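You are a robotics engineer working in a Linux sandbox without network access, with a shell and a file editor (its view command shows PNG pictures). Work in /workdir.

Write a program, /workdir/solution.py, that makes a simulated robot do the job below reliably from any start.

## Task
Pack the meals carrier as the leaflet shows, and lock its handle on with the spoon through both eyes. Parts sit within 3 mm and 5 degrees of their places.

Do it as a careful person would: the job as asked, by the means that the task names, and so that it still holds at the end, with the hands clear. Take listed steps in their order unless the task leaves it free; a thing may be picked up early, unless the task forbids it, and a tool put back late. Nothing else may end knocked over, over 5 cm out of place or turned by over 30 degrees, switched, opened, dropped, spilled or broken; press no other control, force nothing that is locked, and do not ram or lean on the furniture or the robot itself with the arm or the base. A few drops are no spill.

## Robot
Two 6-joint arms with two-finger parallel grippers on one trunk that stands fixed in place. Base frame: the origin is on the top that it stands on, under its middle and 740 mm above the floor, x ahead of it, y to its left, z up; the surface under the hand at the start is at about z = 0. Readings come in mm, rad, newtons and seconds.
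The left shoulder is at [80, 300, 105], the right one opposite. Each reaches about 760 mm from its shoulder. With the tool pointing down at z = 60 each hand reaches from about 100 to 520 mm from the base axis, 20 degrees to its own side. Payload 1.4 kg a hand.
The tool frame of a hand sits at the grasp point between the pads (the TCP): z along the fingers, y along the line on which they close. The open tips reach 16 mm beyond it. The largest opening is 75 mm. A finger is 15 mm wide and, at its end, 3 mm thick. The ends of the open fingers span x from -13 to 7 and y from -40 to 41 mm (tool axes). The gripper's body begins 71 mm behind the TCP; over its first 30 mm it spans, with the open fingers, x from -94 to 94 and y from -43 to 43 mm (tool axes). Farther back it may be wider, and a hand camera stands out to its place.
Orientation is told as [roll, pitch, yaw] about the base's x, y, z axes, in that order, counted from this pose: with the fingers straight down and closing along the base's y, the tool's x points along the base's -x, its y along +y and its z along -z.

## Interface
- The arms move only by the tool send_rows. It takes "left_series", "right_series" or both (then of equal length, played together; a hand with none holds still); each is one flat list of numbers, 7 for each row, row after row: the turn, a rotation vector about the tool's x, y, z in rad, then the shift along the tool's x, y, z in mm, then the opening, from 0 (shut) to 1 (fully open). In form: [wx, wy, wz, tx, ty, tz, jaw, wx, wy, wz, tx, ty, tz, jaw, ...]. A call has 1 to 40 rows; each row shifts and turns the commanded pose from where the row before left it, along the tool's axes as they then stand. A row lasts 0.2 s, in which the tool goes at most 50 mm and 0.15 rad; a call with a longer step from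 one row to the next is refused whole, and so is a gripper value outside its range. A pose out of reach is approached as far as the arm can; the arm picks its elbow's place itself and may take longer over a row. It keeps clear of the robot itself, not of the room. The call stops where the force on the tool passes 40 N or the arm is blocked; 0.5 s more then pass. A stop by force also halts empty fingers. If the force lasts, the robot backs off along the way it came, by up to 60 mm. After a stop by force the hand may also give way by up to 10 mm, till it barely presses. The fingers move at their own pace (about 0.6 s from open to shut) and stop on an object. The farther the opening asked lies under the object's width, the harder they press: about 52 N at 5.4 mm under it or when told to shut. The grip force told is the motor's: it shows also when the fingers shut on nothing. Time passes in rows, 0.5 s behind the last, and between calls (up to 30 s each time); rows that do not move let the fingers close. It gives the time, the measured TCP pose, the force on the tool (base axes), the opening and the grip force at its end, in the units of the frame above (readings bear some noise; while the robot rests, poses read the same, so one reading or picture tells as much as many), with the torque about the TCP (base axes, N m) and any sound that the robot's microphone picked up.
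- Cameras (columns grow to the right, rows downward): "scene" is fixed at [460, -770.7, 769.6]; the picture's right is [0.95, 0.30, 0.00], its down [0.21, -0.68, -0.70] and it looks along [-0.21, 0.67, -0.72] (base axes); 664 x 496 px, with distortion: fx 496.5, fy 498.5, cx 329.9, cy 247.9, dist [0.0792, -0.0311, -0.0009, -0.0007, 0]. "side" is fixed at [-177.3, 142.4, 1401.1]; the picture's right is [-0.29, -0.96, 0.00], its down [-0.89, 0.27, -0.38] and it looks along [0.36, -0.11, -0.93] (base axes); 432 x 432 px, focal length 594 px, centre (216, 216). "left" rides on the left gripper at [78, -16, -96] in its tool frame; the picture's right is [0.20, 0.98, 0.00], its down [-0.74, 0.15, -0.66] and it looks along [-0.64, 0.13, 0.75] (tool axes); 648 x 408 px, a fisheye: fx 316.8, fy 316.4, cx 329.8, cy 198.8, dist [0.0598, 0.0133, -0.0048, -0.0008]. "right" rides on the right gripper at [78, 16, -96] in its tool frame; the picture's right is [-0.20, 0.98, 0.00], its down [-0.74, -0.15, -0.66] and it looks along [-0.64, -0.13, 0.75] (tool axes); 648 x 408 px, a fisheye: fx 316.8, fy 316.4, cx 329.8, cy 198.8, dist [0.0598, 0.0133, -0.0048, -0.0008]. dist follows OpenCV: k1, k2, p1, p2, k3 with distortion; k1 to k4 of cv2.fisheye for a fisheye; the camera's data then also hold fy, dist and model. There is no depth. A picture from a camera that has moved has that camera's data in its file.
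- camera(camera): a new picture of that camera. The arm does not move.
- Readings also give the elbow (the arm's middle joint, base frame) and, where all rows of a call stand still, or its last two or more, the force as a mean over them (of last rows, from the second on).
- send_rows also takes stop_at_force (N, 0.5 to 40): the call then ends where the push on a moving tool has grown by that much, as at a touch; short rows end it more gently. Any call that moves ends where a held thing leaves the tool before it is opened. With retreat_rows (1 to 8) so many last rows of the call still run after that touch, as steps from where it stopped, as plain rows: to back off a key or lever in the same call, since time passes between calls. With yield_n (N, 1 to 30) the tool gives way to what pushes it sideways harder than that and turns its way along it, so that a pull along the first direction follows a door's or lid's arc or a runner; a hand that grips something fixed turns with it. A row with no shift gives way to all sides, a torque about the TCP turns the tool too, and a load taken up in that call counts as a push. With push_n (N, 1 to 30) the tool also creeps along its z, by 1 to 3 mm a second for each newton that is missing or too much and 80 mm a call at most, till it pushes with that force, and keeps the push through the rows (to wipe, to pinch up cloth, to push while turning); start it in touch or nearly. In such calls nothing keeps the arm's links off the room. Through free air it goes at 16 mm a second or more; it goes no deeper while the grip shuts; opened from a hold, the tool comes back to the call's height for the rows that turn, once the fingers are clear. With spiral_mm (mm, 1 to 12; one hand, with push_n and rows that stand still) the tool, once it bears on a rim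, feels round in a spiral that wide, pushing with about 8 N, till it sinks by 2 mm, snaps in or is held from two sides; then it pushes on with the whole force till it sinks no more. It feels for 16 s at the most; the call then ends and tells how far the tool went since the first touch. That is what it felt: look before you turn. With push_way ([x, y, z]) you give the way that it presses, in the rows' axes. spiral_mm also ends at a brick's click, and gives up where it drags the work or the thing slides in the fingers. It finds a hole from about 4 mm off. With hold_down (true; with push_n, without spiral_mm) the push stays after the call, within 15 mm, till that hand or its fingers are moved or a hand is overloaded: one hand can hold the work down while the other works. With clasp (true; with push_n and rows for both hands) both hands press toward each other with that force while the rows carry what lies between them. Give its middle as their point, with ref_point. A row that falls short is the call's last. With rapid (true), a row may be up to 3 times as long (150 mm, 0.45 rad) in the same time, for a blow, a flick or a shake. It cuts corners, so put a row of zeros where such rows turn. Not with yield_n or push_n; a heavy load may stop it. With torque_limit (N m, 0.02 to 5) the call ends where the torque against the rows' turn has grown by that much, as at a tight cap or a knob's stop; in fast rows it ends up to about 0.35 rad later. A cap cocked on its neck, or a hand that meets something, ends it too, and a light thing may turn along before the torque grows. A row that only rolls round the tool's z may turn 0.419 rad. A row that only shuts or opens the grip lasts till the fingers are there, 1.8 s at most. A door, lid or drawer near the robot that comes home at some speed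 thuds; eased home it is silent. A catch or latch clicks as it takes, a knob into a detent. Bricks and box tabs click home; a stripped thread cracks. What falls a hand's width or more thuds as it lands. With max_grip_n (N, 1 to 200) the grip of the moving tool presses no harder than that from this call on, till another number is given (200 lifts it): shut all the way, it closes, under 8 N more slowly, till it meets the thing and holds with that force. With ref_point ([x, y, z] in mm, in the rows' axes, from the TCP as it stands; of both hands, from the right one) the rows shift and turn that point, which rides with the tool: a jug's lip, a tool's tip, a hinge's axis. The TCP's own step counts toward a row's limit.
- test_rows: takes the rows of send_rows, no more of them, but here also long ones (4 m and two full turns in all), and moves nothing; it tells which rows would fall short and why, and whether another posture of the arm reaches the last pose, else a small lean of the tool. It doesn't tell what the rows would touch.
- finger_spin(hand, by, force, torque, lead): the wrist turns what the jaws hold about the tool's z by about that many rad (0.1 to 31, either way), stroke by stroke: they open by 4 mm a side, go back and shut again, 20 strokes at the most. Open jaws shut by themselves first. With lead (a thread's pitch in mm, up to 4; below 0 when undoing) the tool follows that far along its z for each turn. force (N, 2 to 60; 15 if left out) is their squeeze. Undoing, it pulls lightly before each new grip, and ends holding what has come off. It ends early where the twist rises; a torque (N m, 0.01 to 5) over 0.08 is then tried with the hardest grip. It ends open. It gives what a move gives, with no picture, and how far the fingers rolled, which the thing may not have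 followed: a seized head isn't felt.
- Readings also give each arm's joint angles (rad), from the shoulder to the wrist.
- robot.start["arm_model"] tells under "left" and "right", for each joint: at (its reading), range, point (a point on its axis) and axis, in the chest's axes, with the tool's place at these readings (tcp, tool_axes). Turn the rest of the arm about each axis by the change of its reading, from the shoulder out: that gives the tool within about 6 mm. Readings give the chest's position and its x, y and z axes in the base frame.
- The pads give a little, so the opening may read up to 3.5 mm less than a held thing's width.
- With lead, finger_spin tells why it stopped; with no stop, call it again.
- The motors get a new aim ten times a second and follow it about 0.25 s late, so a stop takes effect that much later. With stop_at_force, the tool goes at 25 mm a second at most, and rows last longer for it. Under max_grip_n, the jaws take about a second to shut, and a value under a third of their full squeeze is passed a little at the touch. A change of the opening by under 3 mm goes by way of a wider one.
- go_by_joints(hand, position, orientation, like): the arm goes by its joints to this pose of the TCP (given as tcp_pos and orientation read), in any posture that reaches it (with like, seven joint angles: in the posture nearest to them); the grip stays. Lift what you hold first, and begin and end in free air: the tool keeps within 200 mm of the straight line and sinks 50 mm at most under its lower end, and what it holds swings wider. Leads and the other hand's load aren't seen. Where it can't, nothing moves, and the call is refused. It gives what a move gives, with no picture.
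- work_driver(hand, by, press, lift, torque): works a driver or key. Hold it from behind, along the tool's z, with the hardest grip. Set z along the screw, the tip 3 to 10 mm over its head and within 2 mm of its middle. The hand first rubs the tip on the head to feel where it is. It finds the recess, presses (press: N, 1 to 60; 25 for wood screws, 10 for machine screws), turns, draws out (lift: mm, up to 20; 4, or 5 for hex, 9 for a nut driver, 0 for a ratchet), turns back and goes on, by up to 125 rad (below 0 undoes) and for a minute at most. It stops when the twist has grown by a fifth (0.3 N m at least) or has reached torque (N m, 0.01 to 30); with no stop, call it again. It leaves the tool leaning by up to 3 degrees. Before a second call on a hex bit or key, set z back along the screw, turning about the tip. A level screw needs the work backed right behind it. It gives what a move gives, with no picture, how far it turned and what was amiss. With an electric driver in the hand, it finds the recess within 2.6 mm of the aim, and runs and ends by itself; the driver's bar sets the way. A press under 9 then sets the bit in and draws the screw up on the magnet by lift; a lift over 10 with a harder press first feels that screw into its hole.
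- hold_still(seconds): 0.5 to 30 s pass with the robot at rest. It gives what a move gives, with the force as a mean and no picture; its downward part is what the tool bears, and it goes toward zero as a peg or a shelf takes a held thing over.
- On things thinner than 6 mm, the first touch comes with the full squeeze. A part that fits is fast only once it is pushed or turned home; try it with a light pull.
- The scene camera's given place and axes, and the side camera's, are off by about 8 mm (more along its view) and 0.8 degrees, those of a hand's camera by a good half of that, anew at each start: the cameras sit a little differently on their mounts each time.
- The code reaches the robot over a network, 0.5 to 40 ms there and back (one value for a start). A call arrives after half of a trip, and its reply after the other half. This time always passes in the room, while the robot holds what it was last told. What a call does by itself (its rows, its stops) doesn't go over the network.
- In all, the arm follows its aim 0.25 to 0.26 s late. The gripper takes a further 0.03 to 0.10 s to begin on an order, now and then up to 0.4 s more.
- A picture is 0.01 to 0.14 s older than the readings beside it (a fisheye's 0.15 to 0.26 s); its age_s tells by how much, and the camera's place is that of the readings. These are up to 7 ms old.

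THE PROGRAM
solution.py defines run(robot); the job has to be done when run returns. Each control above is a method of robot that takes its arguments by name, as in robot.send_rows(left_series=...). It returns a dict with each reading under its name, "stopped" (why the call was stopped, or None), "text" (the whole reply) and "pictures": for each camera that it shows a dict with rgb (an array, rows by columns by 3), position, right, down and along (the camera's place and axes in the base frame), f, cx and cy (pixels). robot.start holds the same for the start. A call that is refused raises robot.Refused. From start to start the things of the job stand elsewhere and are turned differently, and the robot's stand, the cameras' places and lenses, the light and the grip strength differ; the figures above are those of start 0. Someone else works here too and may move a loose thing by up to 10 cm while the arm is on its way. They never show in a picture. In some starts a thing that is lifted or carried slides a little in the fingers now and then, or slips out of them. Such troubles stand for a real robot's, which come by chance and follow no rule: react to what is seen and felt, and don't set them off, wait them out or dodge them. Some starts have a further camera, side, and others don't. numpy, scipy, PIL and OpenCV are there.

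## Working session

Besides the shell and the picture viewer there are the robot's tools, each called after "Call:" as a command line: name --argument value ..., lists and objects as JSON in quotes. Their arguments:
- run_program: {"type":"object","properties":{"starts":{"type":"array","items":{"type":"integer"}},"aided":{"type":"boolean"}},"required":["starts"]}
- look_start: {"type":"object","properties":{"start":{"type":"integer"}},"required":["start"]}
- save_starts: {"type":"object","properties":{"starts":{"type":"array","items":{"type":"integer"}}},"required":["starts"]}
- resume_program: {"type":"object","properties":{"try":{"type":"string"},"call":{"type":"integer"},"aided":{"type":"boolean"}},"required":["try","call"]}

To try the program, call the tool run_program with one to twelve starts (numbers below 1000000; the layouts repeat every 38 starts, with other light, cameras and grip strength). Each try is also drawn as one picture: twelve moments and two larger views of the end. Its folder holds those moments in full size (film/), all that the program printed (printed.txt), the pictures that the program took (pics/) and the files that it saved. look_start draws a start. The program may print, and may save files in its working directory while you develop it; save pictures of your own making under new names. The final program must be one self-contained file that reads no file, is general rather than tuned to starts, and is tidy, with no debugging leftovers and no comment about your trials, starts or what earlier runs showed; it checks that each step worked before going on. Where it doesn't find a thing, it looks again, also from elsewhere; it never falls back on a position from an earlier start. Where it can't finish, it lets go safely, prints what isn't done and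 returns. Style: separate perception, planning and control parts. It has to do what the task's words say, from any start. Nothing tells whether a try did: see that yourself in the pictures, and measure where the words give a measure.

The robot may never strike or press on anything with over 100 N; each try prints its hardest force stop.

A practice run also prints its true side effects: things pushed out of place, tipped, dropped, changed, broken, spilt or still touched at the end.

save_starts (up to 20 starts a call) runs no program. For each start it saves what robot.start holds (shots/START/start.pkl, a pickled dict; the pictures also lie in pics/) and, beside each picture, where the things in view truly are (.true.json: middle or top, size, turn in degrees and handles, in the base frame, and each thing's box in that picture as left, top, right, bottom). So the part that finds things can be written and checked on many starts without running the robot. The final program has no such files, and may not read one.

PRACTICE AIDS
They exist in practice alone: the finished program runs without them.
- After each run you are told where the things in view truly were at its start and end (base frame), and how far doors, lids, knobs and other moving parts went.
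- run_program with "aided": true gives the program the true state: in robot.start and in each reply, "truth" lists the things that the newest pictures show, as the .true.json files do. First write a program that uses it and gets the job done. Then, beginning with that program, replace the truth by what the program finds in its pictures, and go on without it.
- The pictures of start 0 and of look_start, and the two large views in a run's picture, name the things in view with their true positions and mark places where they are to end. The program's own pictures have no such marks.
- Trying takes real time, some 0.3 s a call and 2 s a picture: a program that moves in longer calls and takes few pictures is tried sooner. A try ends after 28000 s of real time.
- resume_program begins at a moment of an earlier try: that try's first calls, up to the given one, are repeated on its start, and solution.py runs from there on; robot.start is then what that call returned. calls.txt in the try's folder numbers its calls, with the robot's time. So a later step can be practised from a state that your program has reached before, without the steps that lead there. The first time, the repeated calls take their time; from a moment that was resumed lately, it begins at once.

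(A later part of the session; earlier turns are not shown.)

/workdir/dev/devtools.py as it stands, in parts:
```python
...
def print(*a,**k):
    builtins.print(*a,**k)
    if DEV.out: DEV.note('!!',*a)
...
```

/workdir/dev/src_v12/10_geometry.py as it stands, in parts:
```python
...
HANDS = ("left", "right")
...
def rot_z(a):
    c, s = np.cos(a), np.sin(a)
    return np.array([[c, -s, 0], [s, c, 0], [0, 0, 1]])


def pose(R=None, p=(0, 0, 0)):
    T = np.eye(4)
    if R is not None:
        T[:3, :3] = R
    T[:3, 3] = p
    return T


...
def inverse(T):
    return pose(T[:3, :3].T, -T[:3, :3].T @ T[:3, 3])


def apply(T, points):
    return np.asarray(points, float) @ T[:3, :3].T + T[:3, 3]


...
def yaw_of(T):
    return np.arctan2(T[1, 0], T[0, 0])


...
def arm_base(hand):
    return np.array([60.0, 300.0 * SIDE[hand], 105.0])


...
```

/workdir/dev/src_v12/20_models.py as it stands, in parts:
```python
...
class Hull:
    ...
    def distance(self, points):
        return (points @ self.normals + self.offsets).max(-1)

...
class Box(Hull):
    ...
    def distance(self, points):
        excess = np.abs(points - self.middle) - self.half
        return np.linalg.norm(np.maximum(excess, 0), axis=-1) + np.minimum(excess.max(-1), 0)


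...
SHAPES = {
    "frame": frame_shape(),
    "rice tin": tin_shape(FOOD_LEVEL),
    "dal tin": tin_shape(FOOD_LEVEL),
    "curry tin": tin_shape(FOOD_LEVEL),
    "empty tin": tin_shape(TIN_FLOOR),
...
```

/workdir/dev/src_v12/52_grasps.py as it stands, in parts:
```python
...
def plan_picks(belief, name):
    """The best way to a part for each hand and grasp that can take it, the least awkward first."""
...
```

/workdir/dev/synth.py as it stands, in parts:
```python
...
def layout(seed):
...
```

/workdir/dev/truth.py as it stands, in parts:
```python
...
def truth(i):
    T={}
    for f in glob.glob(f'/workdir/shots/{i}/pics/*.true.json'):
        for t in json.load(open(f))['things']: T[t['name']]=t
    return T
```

```bash
cd /workdir && cat dev/synth.py; cat src/20_models.py
```

```text
exec(open('/workdir/dev/lib.py').read())
DEV.quiet=True
Ls=[truth(s) for s in range(38)];Ls=[T for T in Ls if 'leaflet' in T]
mid=lambda T:np.mean([T[TRUE[m]]['centre'][1] for m in PARTS])
LENS=Picture(pickle.load(open('/workdir/shots/0/start.pkl','rb'))['pictures']['left'])
def gap(n,A,m,B):
    P=apply(A,SHAPES[n].points)[:,:2];Q=apply(B,SHAPES[m].points)[:,:2]
    if np.linalg.norm((A-B)[:2,3])<60: return -1
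    if 'leaflet' in (n,m):
        L,X=(A,Q) if n=='leaflet' else (B,P)
        return SHAPES['leaflet'].distance(apply(inverse(L),np.c_[X,np.full(len(X),3.)])).min()
    return cdist(P,Q).min()
def layout(seed):
    g=np.random.default_rng(seed);off=mid(Ls[g.integers(len(Ls))])+g.normal()*15;P={}
    for n in ('leaflet','spoon','handle','frame','rice tin','dal tin','curry tin','empty tin','lid','cup'):
        for _ in range(2000):
            T=Ls[g.integers(len(Ls))];t=T[TRUE[n]];sd=4 if n=='leaflet' else 15
            yaw=g.uniform(0,360) if n=='frame' else t['yaw']+g.normal()*sd/2
            A=pose(rot_z(np.radians(yaw)),(t['centre'][0]+g.normal()*sd,t['centre'][1]-mid(T)+off+g.normal()*sd,0))
            r=SHAPES[n].radius if n!='leaflet' else 0
            if min(ARM_FOOT.distance(A[:3,3]-arm_base(h)*(1,1,0)+(0,0,5)) for h in HANDS)<r+5 or np.hypot(*A[:2,3])<r+60: continue
            if all(gap(n,A,m,B)>18 for m,B in P.items()): break
        P[n]=A
    P['rest']=P['spoon']@shift(-2)
    b=Belief({h:(HOME,75.) for h in HANDS})
    for h in HANDS: b.errors[h][:6]=g.normal(size=6)*ERROR_SPREAD[:6]
    for n,A in P.items(): b.put(n,A,on_table(1))
    b.open_room();return b
def dry(b,out):
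    moves=plan_layout(b,1);out.append('moves '+','.join(n[:4] for n,_ in moves));todo=list(PACKING_ORDER);k=0
    while todo:
        k+=1
        if k>20: return 'LOOP'
        n,place=moves.pop(0) if moves else (todo[0],plan_stopover(b,todo[0])[0])
        p=plan_pick(b,n,place)
        if p is None:
            if n in b.strays: return 'NOPICK '+n
            b.strays={n};out.append('stray');continue
        tr=plan_transfer(b,n,place,[p]);out.append('%s%s%.1f'%(n[:2],'' if place is None else '>',tr.cost))
        q=b.joints_for(p.hand,p.way[0]@p.grasp.grip)
        try: Space(b,p.hand).path(q)
        except NoPath: return 'NOPATH to '+n
        if place is None: b=b.with_thing(n,inverse(b.pose('frame'))@tr.delivery[-1],'frame');todo.pop(0)
        else: b=b.with_thing(n,tr.delivery[-1])
        try: Space(b.imagine(**{p.hand:b.joints_for(p.hand,tr.delivery[0]@p.grasp.grip)}),p.hand).path(HOME)
        except NoPath: return 'NOPATH home '+n
    return 'ok'
if __name__=='__main__':
  for s in eval(sys.argv[1]):
    t=time.time();out=[];r=dry(layout(s),out);print(s,r,*out,'%.0fs'%(time.time()-t),flush=True)
# =============================================================================
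# Models: the shapes of the parts and of the robot
# =============================================================================

SKIN = 0.2  # solids hide this much less than they fill, so that their own edges stay in view


class Hull:
    """A convex solid."""

    def __init__(self, corners):
        planes = np.unique(ConvexHull(corners).equations.round(6), axis=0)
        self.normals, self.offsets = planes[:, :3].T, planes[:, 3]

    def distance(self, points):
        return (points @ self.normals + self.offsets).max(-1)

    def hides(self, points, eye):
        rate = (eye - points) @ self.normals + 1e-9
        t = -(points @ self.normals + self.offsets + SKIN) / rate
        return np.where(rate < 0, t, 0).max(1, initial=0) < np.where(rate > 0, t, 1).min(1, initial=1)


class Box(Hull):
    def __init__(self, xs, ys, zs):
        corners = np.array(list(itertools.product(xs, ys, zs)), float)
        super().__init__(corners)
        self.middle, self.half = corners.mean(0), np.ptp(corners, axis=0) / 2

    def distance(self, points):
        excess = np.abs(points - self.middle) - self.half
        return np.linalg.norm(np.maximum(excess, 0), axis=-1) + np.minimum(excess.max(-1), 0)


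class Tube:
    """An upright tube, or a full cylinder if it has no bore."""

    def __init__(self, radius, bottom, top, bore=-np.inf):
        self.radius, self.bottom, self.top, self.bore = radius, bottom, top, bore

    def distance(self, points):
        r, z = np.hypot(points[..., 0], points[..., 1]), points[..., 2]
        a, b = np.maximum(r - self.radius, self.bore - r), np.maximum(z - self.top, self.bottom - z)
        return np.hypot(np.maximum(a, 0), np.maximum(b, 0)) + np.minimum(np.maximum(a, b), 0)

    def hides(self, points, eye):
        ray = eye - points + 1e-9
        ends = (np.array([self.bottom + SKIN, self.top - SKIN]) - points[:, 2:]) / ray[:, 2:]
        first, last = np.clip(np.sort(ends, axis=1), 0, 1).T
        nearest = np.clip(-(points * ray)[:, :2].sum(1) / (ray * ray)[:, :2].sum(1), first, last)
        r = [np.linalg.norm((points + t[:, None] * ray)[:, :2], axis=1) for t in (nearest, first, last)]
        return (first < last) & (r[0] < self.radius - SKIN) & (np.maximum(r[1], r[2]) > self.bore + SKIN)


class Shape:
    """A rigid thing: edge points with tangents, the solids that fill it, and its footprint's radius."""

    def __init__(self, edges, solids, radius, symmetry=0.0, fallen=()):
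        edges = np.vstack(edges)
        self.points, self.tangents = edges[:, :3], edges[:, 3:]
        self.fallen = np.vstack([rods(edges, [0]), *fallen])  # all that tells it from other things when it lies
        self.solids, self.radius = solids, radius
        self.symmetry = symmetry  # the least turn that leaves it looking the same; 0 if round

    def distance(self, points):
        return np.min([solid.distance(points) for solid in self.solids], axis=0)

    def hides(self, points, eye):
        return np.any([solid.hides(points, eye) for solid in self.solids], axis=0)

    def footprint(self, T):
        """Middle and radius of a circle on the table that covers the thing in this pose."""
        lean = T[:2, 2] * self.points[:, 2].max() / 2
        return (*(T[:2, 3] + lean), self.radius + np.linalg.norm(lean))


def ellipse(x, a, b, z, angles):
    c, s = np.cos(angles), np.sin(angles)
    return np.c_[x + a * c, b * s, z + 0 * c, unit(np.c_[-a * s, b * c, 0 * c])]


def circle(radius, z, count):
    return ellipse(0, radius, radius, z, np.arange(count) * 2 * np.pi / count)


def polyline(corners, counts):
    """So many edge points on each side; one count more than sides closes the line."""
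    corners, sides = np.array(corners, float), []
    for a, b, count in zip(corners, np.roll(corners, -1, 0), counts):
        inset = min(0.3, 1.5 / np.linalg.norm(b - a))
        t = np.linspace(inset, 1 - inset, count)[:, None]
        sides.append(np.c_[a + t * (b - a), np.tile(unit(b - a), (count, 1))])
    return np.vstack(sides)


def flat_polyline(corners, z, counts):
    return polyline([(x, y, z) for x, y in corners], counts)


def twice(edges):
    """The edges and their copy after half a turn."""
    return np.vstack([edges, edges * (-1, -1, 1, -1, -1, 1)])


def rods(edges, offsets):
    """Edges that are seen so far to the side of these lines, as the outline of something round is."""
    return np.vstack([np.c_[edges, np.full(len(edges), offset)] for offset in offsets])


def rod_outline(points, tangents, offsets, eye):
    return points + offsets * unit(np.cross(tangents, eye - points))


TIN_RADIUS, TIN_BORE, TIN_HEIGHT, TIN_FOOT = 52.0, 49.65, 47.0, 5.5
TIN_FLOOR, FOOD_LEVEL, PICKLE_LEVEL = 5.0, 25.0, 20.0
STRAP_INSIDE, STRAP_OUTSIDE, STRAP_TOP = 57.1, 60.1, 221.0
EYE_BOTTOM, EYE_TOP = 202.0, 208.0
SPOON_TIP, SPOON_BOWL, SPOON_BOTTOM, SPOON_TOP = -104.0, 83.0, 24.0, 26.4
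SPOON_LYING = pose(rot_y(-0.021), (0, 0, -21.8))  # on the bare table; its own axes are those of its rest


def tin_shape(level):
    edges = [circle(TIN_RADIUS, TIN_HEIGHT, 72), circle(TIN_BORE, TIN_HEIGHT, 72), circle(TIN_RADIUS, TIN_FOOT, 36)]
    return Shape(edges, [Tube(TIN_RADIUS, TIN_FOOT, TIN_HEIGHT, TIN_BORE), Tube(TIN_BORE, 0, level)], TIN_RADIUS)


def cup_shape():
    return Shape([circle(23.8, 27, 52), circle(22.9, 27, 52)],
                 [Tube(23.8, 19, 27, 22.9), Tube(22, 8, PICKLE_LEVEL), Tube(20, 0, 8)], 24,
                 fallen=[rods(circle(20, 0, 40), [0])])


def frame_shape():
    edges, solids = [circle(56, 9.5, 72), circle(50.6, 9.5, 48)], [Tube(56, 0, 9.5, 50.6), Tube(56, 0, 4)]
    strap = [(-10, 10), (-10, 213), (-5, STRAP_TOP), (5, STRAP_TOP), (10, 213), (10, 10)]
    eye = [(-6.2, EYE_BOTTOM), (6.2, EYE_BOTTOM), (6.2, EYE_TOP), (-6.2, EYE_TOP)]
    for x in (STRAP_INSIDE, STRAP_OUTSIDE):
        edges.append(twice(polyline([(x, y, z) for y, z in strap], (24, 3, 3, 3, 24))))
        edges.append(twice(polyline([(x, y, z) for y, z in eye], (4, 2, 4, 2))))
    for xs in ((STRAP_INSIDE, STRAP_OUTSIDE), (-STRAP_INSIDE, -STRAP_OUTSIDE)):
        solids += [Box(xs, (-10, 10), (0, EYE_BOTTOM)), Box(xs, (-6.2, 6.2), (EYE_TOP, STRAP_TOP)),
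                   Box(xs, (-10, -6.2), (0, 213)), Box(xs, (6.2, 10), (0, 213))]
    return Shape(edges, solids, 61, np.pi, [rods(circle(56, 0, 72), [0])])


def handle_shape():
    plate = [(10, -38), (10, -16), (70, -16), (70, 16), (10, 16), (10, 38), (-10, 38)]
    slot = [(55.45, -11.4), (61.6, -11.4), (61.6, 11.4), (55.45, 11.4)]
    edges = [twice(flat_polyline(plate, 3, (5, 14, 8, 14, 5, 4))), twice(flat_polyline(slot, 3, (2, 5, 2, 5)))]
    solids = [Box((-70, 70), (-16, 16), (0, 3)), Box((-10, 10), (-38, 38), (0, 3)), Box((-3, 3), (-35, 35), (48, 56)),
              Box((-2, 2), (31, 35), (0, 52)), Box((-2, 2), (-35, -31), (0, 52)),
              Hull([(x, y, 52 + z) for x, z in circle(8, 0, 8)[:, :2] for y in (-23, 23)])]
    fallen = [rods(twice(flat_polyline(plate, 0, (4, 10, 6, 10, 4, 3))), [0]),
              rods(twice(polyline([(0, 33, 5), (0, 33, 42)], [16])), (-2.6, 2.6)),
              rods(polyline([(0, -22, 52), (0, 22, 52)], [24]), (-7.9, 7.9))]
    return Shape(edges, solids, 72, np.pi, fallen)


def spoon_shape():
    shank = [(60, 4.5), (-94, 4.5), (SPOON_TIP, 1.8), (SPOON_TIP, -1.8), (-94, -4.5), (60, -4.5)]
    zs = (SPOON_BOTTOM, SPOON_TOP)
    edges = [flat_polyline(shank, z, (24, 3, 2, 3, 24)) for z in zs]
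    edges += [polyline([(SPOON_TIP, y, z) for z in zs], [2]) for y in (-1.8, 1.8)]
    edges.append(ellipse(SPOON_BOWL, 21, 14.5, 26.6, np.linspace(-2.75, 2.75, 52)))
    solids = [Hull([(x, y, z) for x, y in shank for z in zs]), Box((64, 102), (-13, 13), zs)]
    return Shape(edges, solids, 104, 2 * np.pi)


def rest_shape():
    top = flat_polyline([(47, -20), (57, -20), (57, 20), (47, 20)], SPOON_BOTTOM, (3, 8, 3, 8))
    base = flat_polyline([(60, -20), (60, 20), (-60, 20)], 5, (8, 24))
    solids = [Box((-60, 60), (-20, 20), (0, 5)), Box((47, 57), (-20, 20), (0, SPOON_BOTTOM)),
              Box((-57, -47), (-20, 20), (0, SPOON_BOTTOM))]
    return Shape([twice(top), twice(base)], solids, 64, np.pi)


def leaflet_shape():
    face = [(-210.4, -96, 5), (210.4, -96, 5), (210.4, 54, 266), (-210.4, 54, 266)]
    stand = [(x, y, 0) for x in (-210.4, 210.4) for y in (-96, 96)]
    return Shape([polyline(face, (50, 40, 50, 40))], [Hull(face + stand)], 232, 2 * np.pi)


SHAPES = {
    "frame": frame_shape(),
    "rice tin": tin_shape(FOOD_LEVEL),
    "dal tin": tin_shape(FOOD_LEVEL),
    "curry tin": tin_shape(FOOD_LEVEL),
    "empty tin": tin_shape(TIN_FLOOR),
    "cup": cup_shape(),
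    "lid": Shape([circle(53.4, 7.5, 80), circle(18, 24, 28)], [Tube(53.4, 4, 7.5), Tube(18, 0, 24)], 54),
    "handle": handle_shape(),
    "spoon": spoon_shape(),
    "rest": rest_shape(),
    "leaflet": leaflet_shape(),
}
TINS = ("rice tin", "dal tin", "curry tin", "empty tin")
PACKING_ORDER = TINS + ("cup", "lid", "handle", "spoon")
PARTS = ("frame",) + PACKING_ORDER
WEIGHT = {"frame": 2.4, "rice tin": 2.2, "dal tin": 2.2, "curry tin": 2.2, "empty tin": 0.7,
          "cup": 0.5, "lid": 0.8, "handle": 0.7, "spoon": 0.3}  # N

STIFFNESS = 1000.0 * np.array([80, 80, 80, 10, 10, 10])  # of the joints, N mm / rad
MAST = Shape([circle(48, 45, 8)], [Tube(54, 0, 140), Tube(34, 0, 1500)], 54)
ARM_FOOT = Shape([circle(36, 68, 8)], [Box((-36, 36), (-100, 100), (0, 68))], 107)

# A finger in tool axes, y counted from its pad.
FINGER_OUTLINE = [(8.24, 19.1, -46.15), (8.36, 9.76, -24.15), (8.04, 6.06, -14.15), (8.16, 4.29, -4.15),
                  (8.21, 1.41, 11.35), (7.6, -1.17, 11.35), (-2.66, -1.25, 11.35), (-16.61, -1.15, -4.15),
                  (-34.87, 0.16, -24.15), (-47.55, 1.0, -38.15)]
# Its cross-sections: z, back and front x, thickness.
FINGER_SECTIONS = np.array([(-66, -90, 10, 25), (-50, -88, 10, 24), (-44, -62, 9, 20), (-36, -47, 9, 16),
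                            (-22, -35, 9, 11), (-10, -24, 8, 7), (0, -15, 8, 5), (7, -12, 8, 4), (14, -9, 8, 4)])
FINGER = Hull([(x, y, z) for z, back, front, thick in FINGER_SECTIONS
               for x in (back - 1, front + 1.5) for y in (-2.5, thick + 1)])
RAIL = Box((-96, 8), (-48, 48), (-88, -66))


def finger_edges():
    edges = polyline(FINGER_OUTLINE, (8, 4, 4, 5, 3, 4, 6, 6, 4)) + (0, FULL_GAP / 2, 0, 0, 0, 0)
    edges = np.vstack([edges, edges * (1, -1, 1, 1, -1, 1)])
    return edges[:, :3], edges[:, 3:]


def gripper_hides(points, eye, gap):
    """Which points, in tool axes, the fingers and their rail hide from an eye."""
    hidden = RAIL.hides(points, eye)
    for mirror in ((1, 1, 1), (1, -1, 1)):
        hidden |= FINGER.hides(points * mirror - (0, gap / 2, 0), eye * mirror - (0, gap / 2, 0))
    return hidden


def sag(hand, q, name, local):
    """How far the soft joints give under a part that has this pose in the tool's axes."""
    centre, weight = apply(tool_pose(hand, q) @ local, (0, 0, 20)), -WEIGHT[name] * UP
    return np.r_[weight, np.cross(centre, weight)] @ joint_twists(hand, q) / STIFFNESS


def camera_mount(hand):
    s = SIDE[hand]
    axes = [[0.2029 * s, 0.9792, 0], [-0.7386, 0.1531 * s, -0.6565], [-0.6428, 0.1332 * s, 0.7544]]
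    return pose(rot(rotvec(np.transpose(axes))), (78.2, -16.2 * s, -96.7))


# Balls are rows of x, y, z and radius.
FINGER_BALLS = np.array([(x, thick / 2, z, thick / 2) for z, back, front, thick in FINGER_SECTIONS
                         for x in np.linspace(back + thick / 2, front - thick / 2, 4)])
LINK_BALLS = (
    np.array([(0, 0, -60, 50), (20, 0, 0, 50)]),
    np.array([(0, 0, z, 36) for z in (55, 100, 145, 190)] + [(0, 0, 230, 44), (0, 0, 264, 48)]),
    np.array([(-50, 0, 40, 46)] + [(-60, 0, z, 36) for z in (80, 120, 160, 200)] + [(-60, 0, 245, 44)]),
    np.array([(-50, 0, 25, 34), (-45, 0, 74, 36), (-80, 0, 74, 36)]),
    np.array([(0, 0, 0, 38), (0, 0, 35, 33), (0, 0, 60, 32)]),
)
RAIL_BALLS = np.array([(x, y, -78, 9) for x in np.linspace(-87, -7, 7) for y in np.linspace(-36, 36, 6)])
CAMERA_BALLS = np.array([(86, -18, -106, 22)] + [(x, -0.18 * (x + 15), -111, 8) for x in range(-10, 70, 12)])


def moved_balls(T, balls):
    return np.concatenate([apply(T, balls[:, :3]), balls[:, 3:]], axis=1)


def finger_balls(tool, gaps):
    balls = np.vstack([FINGER_BALLS + (0, gap / 2, 0, 0) for gap in gaps])
    return moved_balls(tool, np.vstack([balls, balls * (1, -1, 1, 1)]))


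def palm_balls(hand, tool):
    return moved_balls(tool, np.vstack([RAIL_BALLS, CAMERA_BALLS * (1, SIDE[hand], 1, 1)]))


def link_balls(links):
    return np.vstack([moved_balls(T, balls) for T, balls in zip(links, LINK_BALLS)])


def balls_hide(balls, points, eye):
    ray, centres = points - eye, balls[:, :3] - eye
    length = np.linalg.norm(ray, axis=1, keepdims=True)
    ahead = ray @ centres.T / length
    t = np.clip(ahead, 0, length)
    return ((centres**2).sum(1) - 2 * t * ahead + t**2 < balls[:, 3] ** 2).any(1)
```

```bash
cd /workdir && cat src/50_planner.py; cat dev/lib.py
```

```text
# =============================================================================
# Planning: free space and paths
# =============================================================================

HOME = np.array([0, -0.3, 1.3, 1.3, np.pi / 2, 0])
TRAVEL_MARGIN = 18.0
OUT_OF_RANGE = 40.0
LEAST_JOINT_MARGIN = 0.02


class Setback(Exception):
    """A step did not work out."""


class NoPath(Setback):
    """An arm has no free path to a posture."""


def ball_gaps(these, those):
    """For each of these balls, the gap to the nearest of those."""
    return (cdist(these[:, :3], those[:, :3]) - those[:, 3]).min(1) - these[:, 3]


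class Space:
    """The room that one arm and its load have to move in, with the fingers as they are or at the given openings."""

    def __init__(self, belief, hand, openings=()):
        self.belief, self.hand, self.load = belief, hand, belief.held_by(hand)
        self.openings = {hand: openings or [belief.gap[hand]], OTHER[hand]: [belief.gap[OTHER[hand]]]}
        things = [(name, SHAPES[name], belief.pose(name)) for name in belief.things if name != self.load]
        things += [("mast", MAST, pose())] + [("foot", ARM_FOOT, shift(*arm_base(arm)[:2])) for arm in HANDS]
        self.obstacles = [(name, shape, inverse(T)) for name, shape, T in things]
        self.footprints = np.array([shape.footprint(T) for _, shape, T in things])
        self.others = np.vstack(self.balls(belief.joints[OTHER[hand]], OTHER[hand]))
        self.floor = (STRAP_TOP if "frame" in belief.missing else 50) + belief.room.slop  # of free travel

    def balls(self, q, hand):
        links = self.belief.links(hand, q)
        return finger_balls(links[-1], self.openings[hand]), palm_balls(hand, links[-1]), link_balls(links)

    def keep_off(self, postures):
        """Also stay clear of the other arm in these postures, and of its load."""
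        other, load = OTHER[self.hand], self.belief.held_by(OTHER[self.hand])
        for q in postures:
            self.others = np.vstack([self.others, *self.balls(q, other), self._load_balls(q, other, load)])

    def _load_balls(self, q, hand, load):
        if load is None:
            return np.zeros((0, 4))
        points = SHAPES[load].points[::2]
        balls = np.c_[points, np.full(len(points), 3.0)]
        return moved_balls(self.belief.links(hand, q)[-1] @ self.belief.local[load], np.vstack([balls, (0, 0, 3, 3)]))

    def gaps(self, q, touching=None):
        """The gap to each bound and obstacle. At close work the load is left out, and the fingers may be touching."""
        fingers, palm, links = self.balls(q, self.hand)
        hand = np.vstack([fingers, palm, self._load_balls(q, self.hand, self.load if touching is None else None)])
        balls, room = np.vstack([hand, links[4:]]), self.belief.room
        x, y, _, radius = balls.T
        height = (hand[:, 2] - hand[:, 3]).min()
        bounds = [height - self.floor if touching is None else np.interp(height, (-2, 2.5, 10), (0, 2.5, 24)),
                  (y - radius).min() - room.right, room.left - (y + radius).max(), room.far - (x + radius).max()]
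        gaps = np.full(len(self.obstacles) + 2, OUT_OF_RANGE)
        gaps[-2:] = ball_gaps(balls, self.others).min() - 28, ball_gaps(hand, links[:12]).min() - 5
        near = cdist(self.footprints[:, :2], balls[:, :2]) - radius < self.footprints[:, 2:] + OUT_OF_RANGE
        for k in np.flatnonzero(near.any(1)):
            name, shape, to_shape = self.obstacles[k]
            near[k, :len(fingers)] &= name not in (touching or ())
            gaps[k] = (shape.distance(apply(to_shape, balls[near[k], :3])) - radius[near[k]]).min(initial=OUT_OF_RANGE)
        return np.concatenate([bounds, gaps - room.slop])

    def roomy(self, q):
        return joint_margin(q) > 0.08 and wrist_reach(q) > 100 and self.gaps(q).min() > TRAVEL_MARGIN

    def plumb(self, q):
        """Which way is up, in the tool's axes."""
        return self.belief.links(self.hand, q)[-1][2, :3]

    def levelled(self, q, plumb):
        """For a hand with a load, the nearest posture with this plumb line."""
        if self.load is None:
            return q
        tool = self.belief.links(self.hand, q)[-1]
        lean = tool[:3, :3] @ unit(plumb)
        level = rot(unit(np.cross(lean, UP)) * np.arccos(min(lean[2], 1))) @ tool[:3, :3]
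        return self.belief.joints_for(self.hand, pose(level, tool[:3, 3]))

    def way_up(self):
        """Postures that take the gripper's body straight up to the height of free travel, the wrist kept as it is."""
        postures = [self.belief.joints[self.hand]]
        while self.gaps(postures[-1])[0] < TRAVEL_MARGIN and postures[-1][2] > 0.6 and len(postures) < 40:
            body = apply(tool_pose(self.hand, postures[-1]), (-20, 0, -90))
            rates = (adjoint(pose(p=-body)) @ joint_twists(self.hand, postures[-1]))[:3, :3]
            postures.append(postures[-1] + np.r_[np.linalg.solve(rates, 8 * UP), 0, 0, 0])
        return postures

    def _stretch(self, a, b, free):
        """The free part of the direct way between two postures, and whether that is all of it."""
        postures, first, last = [], self.plumb(a), self.plumb(b)
        for t in np.linspace(0, 1, int(np.max(np.abs(b - a) / (0.04, 0.04, 0.05, 0.08, 0.08, 0.1))) + 2)[1:]:
            q = self.levelled(a + t * (b - a), first + t * (last - first))
            if not free(q):
                return postures, False
            postures.append(q)
        return postures, True

    def _grow(self, tree, target, free):
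        """Grow a list of branches toward a posture: the one that comes nearest, and whether it gets there."""
        branch = min(tree, key=lambda branch: np.abs(branch[-1] - target) @ (3, 3, 3, 1, 1, 1))
        postures, whole = self._stretch(branch[-1], target, free)
        if whole or len(postures) > 2:
            branch = branch + [target if whole else postures[2 * len(postures) // 3 - 1]]
            tree.append(branch)
        return branch, whole

    def path(self, goal):
        """Closely spaced postures from the present one to the goal, by two random trees if need be."""
        start = self.belief.joints[self.hand]
        ends = [(q, self.gaps(q)) for q in (start, goal)]
        least = min(0.03, joint_margin(start) - 0.005)

        def free(q):
            # Near the ends an obstacle may be as close as it is there.
            margins = np.min([gaps - 1.5 + 40 * np.abs(q - end).max() for end, gaps in ends], 0) if q is not None else 0
            return joint_margin(q) > least and (self.gaps(q) > np.minimum(margins, TRAVEL_MARGIN)).all()

        trees = ([[start]], [[goal]])
        for count in range(2500):
            way = -1 if count % 2 else 1
            if count % 4 < 2:
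                via = self._via(start, goal, min(1.0, 0.15 + count / 80)) if count else goal
            else:
                end = trees[::way][0][RNG.integers(len(trees[::way][0]))][-1]
                via = self._via(end, end, 0.6)
            if not count or free(via):
                branch, _ = self._grow(trees[::way][0], via, free)
                other, met = self._grow(trees[::way][1], branch[-1], free)
                if met:
                    return self._shortened((branch[:-1] + other[::-1])[::way], free)
        raise NoPath(f"no free path for the {self.hand} arm")

    def _via(self, start, goal, spread):
        """A random posture between two others, mostly higher. A load is kept level unless it has to be turned over."""
        q = start + RNG.uniform(0.5 - spread / 2, 0.5 + spread / 2) * (goal - start)
        q = q + spread * RNG.normal(size=6) * (0.35, 0.3, 0.3, 0.2, 0.2, 0.7)
        if self.load is None or self.plumb(start) @ self.plumb(goal) < 0.9:
            q[1:5] += RNG.uniform(0, spread) * (HOME - q)[1:5]
            return q
        raised = shift(z=RNG.uniform(0, 150 * spread)) @ self.belief.links(self.hand, q)[-1]
        q = self.belief.joints_for(self.hand, raised)
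        return None if q is None else self.levelled(q, self.plumb(goal))

    def _shortened(self, corners, free):
        postures, k = [], 0
        while k < len(corners) - 1:
            for far in range(len(corners) - 1, k, -1):
                allowed = free if far > k + 1 else lambda q: q is not None
                stretch, whole = self._stretch(corners[k], corners[far], allowed)
                if whole:
                    break
            else:
                raise NoPath(f"no free path for the {self.hand} arm")
            postures, k = postures + stretch, far
        return postures[:-1] + [corners[-1]]

    def way_cost(self, tools, touching, worst=np.inf):
        """How awkward it is to go straight through these tool poses; infinite if it can't be done."""
        between = (T for a, b in zip(tools, tools[1:]) for T in straight(a, b, 26)[:-1])
        cramp = tight = 0.0
        for batch in (tools, between):
            postures = []
            for tool in batch:
                q = self.belief.joints_for(self.hand, tool)
                margin = joint_margin(q)
                if margin < LEAST_JOINT_MARGIN:
                    return np.inf
                strain = 0.2 * q[5] ** 2 + 4 * max(0, q[1] - 0.6)
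                cramp = max(cramp, np.interp(margin, (0, 0.06, 0.2), (7, 1.4, 0)) + strain)
                postures.append(q)
            for q in postures[::-1]:
                gap = self.gaps(q, touching).min() if cramp + tight < worst else 0
                if gap < 0.5:
                    return np.inf
                tight = max(tight, np.interp(gap, (0, 4, 12, 22), (7, 2.7, 0.8, 0)))
        end = self.belief.joints_for(self.hand, tools[-1])
        stale = sum(np.exp(-np.sum((q - end) ** 2) / 0.05) for hand, q in self.belief.tried if hand == self.hand)
        return cramp + tight + stale

    def best_way(self, ways, grip, touching, least=np.inf):
        """Of several ways for a part, each a list of its poses, the least awkward one and its cost."""
        best = None
        for extra, way in ways:
            cost = extra + self.way_cost([T @ grip for T in way], touching, least - extra)
            if cost < least:
                best, least = way, cost
        return best, least


# =============================================================================
# Planning: where to look from
# =============================================================================

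# A camera's range of elevation over what it watches, and how far it may bear off from looking across the frame.
Vantage = namedtuple("Vantage", "elevation bearing")
ASLANT, ABOVE, BESIDE = Vantage((0.3, 1.25), np.pi / 2), Vantage((0.9, 1.45), np.pi / 2), Vantage((-0.02, 0.12), 0.65)


def coverage(belief, hand, picture, places):
    """How well a hand's camera would show a thing at each place of a grid."""
    eye = belief.pose(hand + " camera")[:3, 3]
    whole = np.clip(2.5 * cv2.blur(table_in_view(belief, hand, picture, places), (5, 5)) - 1.5, 0, 1) ** 2
    distance = np.linalg.norm(places - eye, axis=-1)
    return whole * np.minimum(2, eye[2] / distance * (510 / distance) ** 3)


def lookout(space, picture, places, covered):
    """A free posture from which a hand's camera adds most to the cover of the places within reach."""
    reach = np.min([np.linalg.norm(places - arm_base(hand), axis=-1) for hand in HANDS], 0)
    weights = np.interp(reach, (450, 650), (1, 0.05))
    best, least = HOME, np.inf
    for count in range(1100):
        q, spread = (HOME, 1.0) if count < 800 else (best, 0.2)
        q = q + spread * RNG.uniform(-1, 1, 6) * (1.2, 0.7, 0.7, 0.3, 1.1, 2.0)
        if abs(q[4] - np.pi / 2) < 1.15 and space.roomy(q):
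            cover = coverage(space.belief.imagine(**{space.hand: q}), space.hand, picture, places)
            lack = np.sum(weights / (0.4 + covered + cover))
            if lack < least:
                best, least = q, lack
    return best


def viewpoints(space, point, vantage, count=80):
    """Random free postures from which a hand's camera has a point in the clear part of its picture."""
    belief, hand, found = space.belief, space.hand, []
    across = yaw_of(belief.pose("frame")) + np.pi / 2
    for _ in range(12000):
        bearing = across + np.pi * RNG.integers(2) + RNG.uniform(-1, 1) * vantage.bearing
        back = rot_z(bearing) @ rot_y(-RNG.uniform(*vantage.elevation))
        axes = back @ rot_y(-np.pi / 2) @ rot_z(RNG.uniform(0, 2 * np.pi))
        camera = pose(axes @ rot_y(RNG.uniform(-0.6, 0.6)) @ rot_x(-RNG.uniform(0.1, 0.35)),
                      point + back[:, 0] * RNG.uniform(135, 300))
        q = belief.joints_for(hand, camera @ inverse(belief.local[hand + " camera"]))
        if space.roomy(q) and abs(q[4] - np.pi / 2) < 1.1:
            found.append(q)
        if len(found) == count:
            break
    return found


def sharpness(belief, hand, picture, names, point):
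    """The information that a hand camera's picture would give on how things lie to each other at a point."""
    covariance = 0.2**2 * np.eye(3)
    for name in names:
        T = belief.pose(name)
        seen_pose = inverse(belief.pose(hand + " camera")) @ T
        points, tangents = visible_edges(belief, hand, picture, name, seen_pose)
        information = np.diag(np.array([4, 4, 4, 0.02, 0.02, 0.02]) ** -2.0)
        if len(points) > LEAST_POINTS + 4:
            across = Outline(picture, seen_pose, points, tangents).across
            information += across.T @ across * 12 / (len(points) + 60)
        lever = T[:3, :3] @ adjoint(pose(p=-apply(inverse(T), point)))[:3]
        covariance += lever @ np.linalg.solve(information, lever.T)
    return np.linalg.inv(covariance)


def plan_station(belief, space, picture, names, point, vantage=ASLANT):
    """A posture that a free hand can get to now, for a second view of how things will lie at a point."""
    scene, hand = space.belief, space.hand
    first_view = sharpness(scene, OTHER[hand], picture, names, point)

    def blur(q):
        information = 0.3 * first_view + sharpness(scene.imagine(**{hand: q}), hand, picture, names, point)
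        return np.trace(np.linalg.inv(information)) * (1 + 0.15 * np.abs(q - belief.joints[hand]).max())

    for choice in (vantage, ASLANT):
        for q in sorted(viewpoints(space, point, choice), key=blur)[:4]:
            with contextlib.suppress(NoPath):
                Space(belief, hand).path(q)
                return q
    return belief.joints[hand]
import glob,pickle,time,sys
for f in sorted(glob.glob('/workdir/src/*.py'))+['/workdir/dev/mont.py','/workdir/dev/truth.py','/workdir/dev/devtools.py']: exec(compile(open(f).read(),f,'exec'))
np.set_printoptions(precision=2,suppress=True,linewidth=170)
def load_views(r,ks=range(12)):
    S=[pickle.load(open(r+'/s%03d.pkl'%k,'rb')) for k in ks]
    for s in S:
        if 'png' in s: s['pic']['rgb']=cv2.imdecode(s['png'],1)
    return [View(s['hand'],Picture(s['pic']),s['readings']) for s in S],S
def belief_of(s):
    b=Belief(s['readings']);b.__dict__.update(s['belief']);b.room=Room(*b.room);b.covariance=b.covariance.astype(float);return b
def ck(r,k):
    B=pickle.load(open(r+'/ck%d.pkl'%k,'rb'))[0];b=Belief({h:(HOME,75.) for h in HANDS});b.__dict__.update(B,room=Room(*B['room']));return b
def rundir(n,s): return glob.glob('/workdir/runs/%03d_start%d'%(n,s))[0]
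def crop(r,k,name='frame',pt=(0,0,205),half=(100,70),z=4,over=False):
    (v,),(s,)=load_views(r,[k]);b=belief_of(s);c=v.picture.project(apply(b.relation(v.hand+' camera',name)[0],pt))
    if over: return cv2.resize(cv2.getRectSubPix(cv2.imread(r+'/v%03d.jpg'%k)[...,::-1].copy(),(4*half[0],4*half[1]),tuple(2*c+.5)),None,fx=z/2,fy=z/2)
    return cv2.resize(cv2.getRectSubPix(v.picture.rgb,(2*half[0],2*half[1]),tuple(np.rint(c))),None,fx=z,fy=z,interpolation=cv2.INTER_CUBIC)
def around(r,ks,pt,size=300,px=260,cols=5):
    V,S=load_views(r,ks);b=belief_of(S[-1]);ims=[]
    for k,v in zip(ks,V):
        b.track(v.readings);P=apply(inverse(b.pose(v.hand+' camera')),[pt]);d=np.linalg.norm(P);c=v.picture.project(P)[0];w=int(317*size/d)
        if v.picture.contains(c) and P[0,2]>0:
            ims.append(cv2.putText(cv2.resize(cv2.getRectSubPix(v.picture.rgb,(w,w),tuple(c)),(px,px),interpolation=cv2.INTER_CUBIC),'%d%s %d'%(k,v.hand[0],d),(3,14),0,.5,(255,255,0)))
    ims+=[ims[0]*0]*(-len(ims)%cols);cv2.imwrite('/workdir/dev/a.png',np.vstack([np.hstack(ims[i:i+cols]) for i in range(0,len(ims),cols)])[...,::-1])
```

```bash
cd /workdir && export OMP_NUM_THREADS=1 OPENBLAS_NUM_THREADS=1 && cat > dev/t.py <<'E'
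__name__='x'
exec(open('/workdir/dev/synth.py').read())
print('real spoons')
for s in range(38):
    T=truth(s)
    if 'leaflet' not in T: continue
    t=T[TRUE['spoon']];L=T['leaflet']
    A=pose(rot_z(np.radians(t['yaw'])),(*t['centre'][:2],0));B=pose(rot_z(np.radians(L['yaw'])),(*L['centre'][:2],0))
    bowl=apply(A,(83,0,25))
    print(s,np.round(t['centre'][:2]),round(t['yaw']),'bowl',np.round(bowl[:2]),'leaf gap %.0f'%SHAPES['leaflet'].distance(apply(inverse(B),bowl[None]))[0],'d',[round(np.linalg.norm((bowl-arm_base(h))[:2])) for h in HANDS])
for s in (56,98,66,25,32,73,104,113):
    b=layout(s);A=b.pose('spoon');B=b.pose('leaflet');bowl=apply(A,(83,0,25))
    near={n:round(float(SHAPES[n].distance(apply(inverse(b.pose(n)),bowl[None]))[0])) for n in b.things if n not in('spoon','rest')}
    print(s,np.round(A[:2,3]),round(np.degrees(yaw_of(A))),'bowl',np.round(bowl[:2]),'d',[round(np.linalg.norm((bowl-arm_base(h))[:2])) for h in HANDS],{k:v for k,v in near.items() if v<110},len(plan_picks(b,'spoon')))
E
python dev/t.py
```

```text
real spoons
0 [ 459. -272.] -86 bowl [ 465. -355.] leaf gap 104 d [770, 408]
1 [ 453. -152.] -99 bowl [ 440. -234.] leaf gap 110 d [655, 386]
2 [ 434. -180.] -96 bowl [ 425. -263.] leaf gap 139 d [671, 367]
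3 [ 455. -272.] -98 bowl [ 443. -354.] leaf gap 75 d [758, 387]
4 [ 436. -107.] -127 bowl [ 386. -173.] leaf gap 166 d [575, 350]
5 [ 381. -324.] -122 bowl [ 337. -394.] leaf gap 202 d [748, 293]
6 [ 443. -221.] -86 bowl [ 449. -304.] leaf gap 252 d [718, 389]
7 [ 423. -408.] -101 bowl [ 407. -489.] leaf gap 198 d [862, 396]
8 [ 404. -346.] -102 bowl [ 387. -427.] leaf gap 136 d [797, 351]
9 [ 418. -119.] -112 bowl [ 387. -196.] leaf gap 150 d [594, 343]
10 [ 348. -355.] -87 bowl [ 352. -438.] leaf gap 160 d [794, 323]
11 [ 492. -263.] -85 bowl [ 499. -346.] leaf gap 155 d [781, 442]
12 [ 409. -387.] -81 bowl [ 422. -469.] leaf gap 81 d [850, 399]
13 [ 459. -302.] -87 bowl [ 463. -385.] leaf gap 102 d [795, 412]
14 [ 450. -272.] -90 bowl [ 450. -355.] leaf gap 114 d [762, 394]
15 [444. -65.] -84 bowl [ 453. -148.] leaf gap 120 d [595, 421]
16 [443. -13.] -83 bowl [453. -95.] leaf gap 106 d [558, 443]
17 [438. -30.] -95 bowl [ 431. -113.] leaf gap 70 d [555, 415]
18 [ 486. -214.] -91 bowl [ 485. -297.] leaf gap 85 d [733, 425]
19 [ 440. -122.] -102 bowl [ 423. -203.] leaf gap 185 d [620, 375]
20 [ 367. -181.] -92 bowl [ 364. -264.] leaf gap 168 d [641, 306]
21 [ 455. -176.] -107 bowl [ 431. -255.] leaf gap 100 d [668, 373]
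22 [ 441. -211.] -63 bowl [ 479. -285.] leaf gap 86 d [719, 419]
23 [ 415. -247.] -64 bowl [ 451. -322.] leaf gap 73 d [735, 392]
24 [ 384. -323.] -89 bowl [ 385. -406.] leaf gap 155 d [777, 342]
25 [ 452. -199.] -102 bowl [ 435. -280.] leaf gap 67 d [691, 375]
26 [ 484. -183.] -104 bowl [ 464. -264.] leaf gap 69 d [693, 406]
27 [ 450. -145.] -90 bowl [ 450. -228.] leaf gap 100 d [656, 397]
28 [ 442. -253.] -90 bowl [ 442. -336.] leaf gap 53 d [742, 384]
29 [ 452. -349.] -101 bowl [ 436. -430.] leaf gap 113 d [822, 398]
30 [ 431. -358.] -99 bowl [ 418. -440.] leaf gap 118 d [822, 384]
32 [ 405. -168.] -103 bowl [ 386. -249.] leaf gap 159 d [639, 330]
33 [ 461. -282.] -94 bowl [ 455. -365.] leaf gap 118 d [773, 400]
34 [ 380. -251.] -66 bowl [ 414. -327.] leaf gap 267 d [720, 355]
35 [ 446. -280.] -94 bowl [ 440. -363.] leaf gap 122 d [764, 385]
36 [ 375. -333.] -104 bowl [ 355. -414.] leaf gap 166 d [772, 316]
37 [ 430. -204.] -107 bowl [ 406. -283.] leaf gap 164 d [678, 346]
56 [ 523. -353.] -80 bowl [ 538. -435.] d [877, 497] {} 3
98 [ 501. -472.] -87 bowl [ 505. -555.] d [964, 513] {'leaflet': 98} 2
66 [ 458. -286.] -59 bowl [ 500. -357.] d [791, 444] {'leaflet': 54} 6
25 [ 433. -244.] -55 bowl [ 480. -312.] d [743, 421] {'leaflet': 103} 10
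32 [ 466. -322.] -74 bowl [ 488. -402.] d [822, 440] {} 9
73 [ 429. -417.] -82 bowl [ 440. -499.] d [885, 429] {'empty tin': 62} 9
104 [ 439. -267.] -70 bowl [ 468. -345.] d [763, 410] {'empty tin': 81} 10
113 [ 466. -347.] -67 bowl [ 498. -423.] d [846, 455] {'leaflet': 58} 7
```

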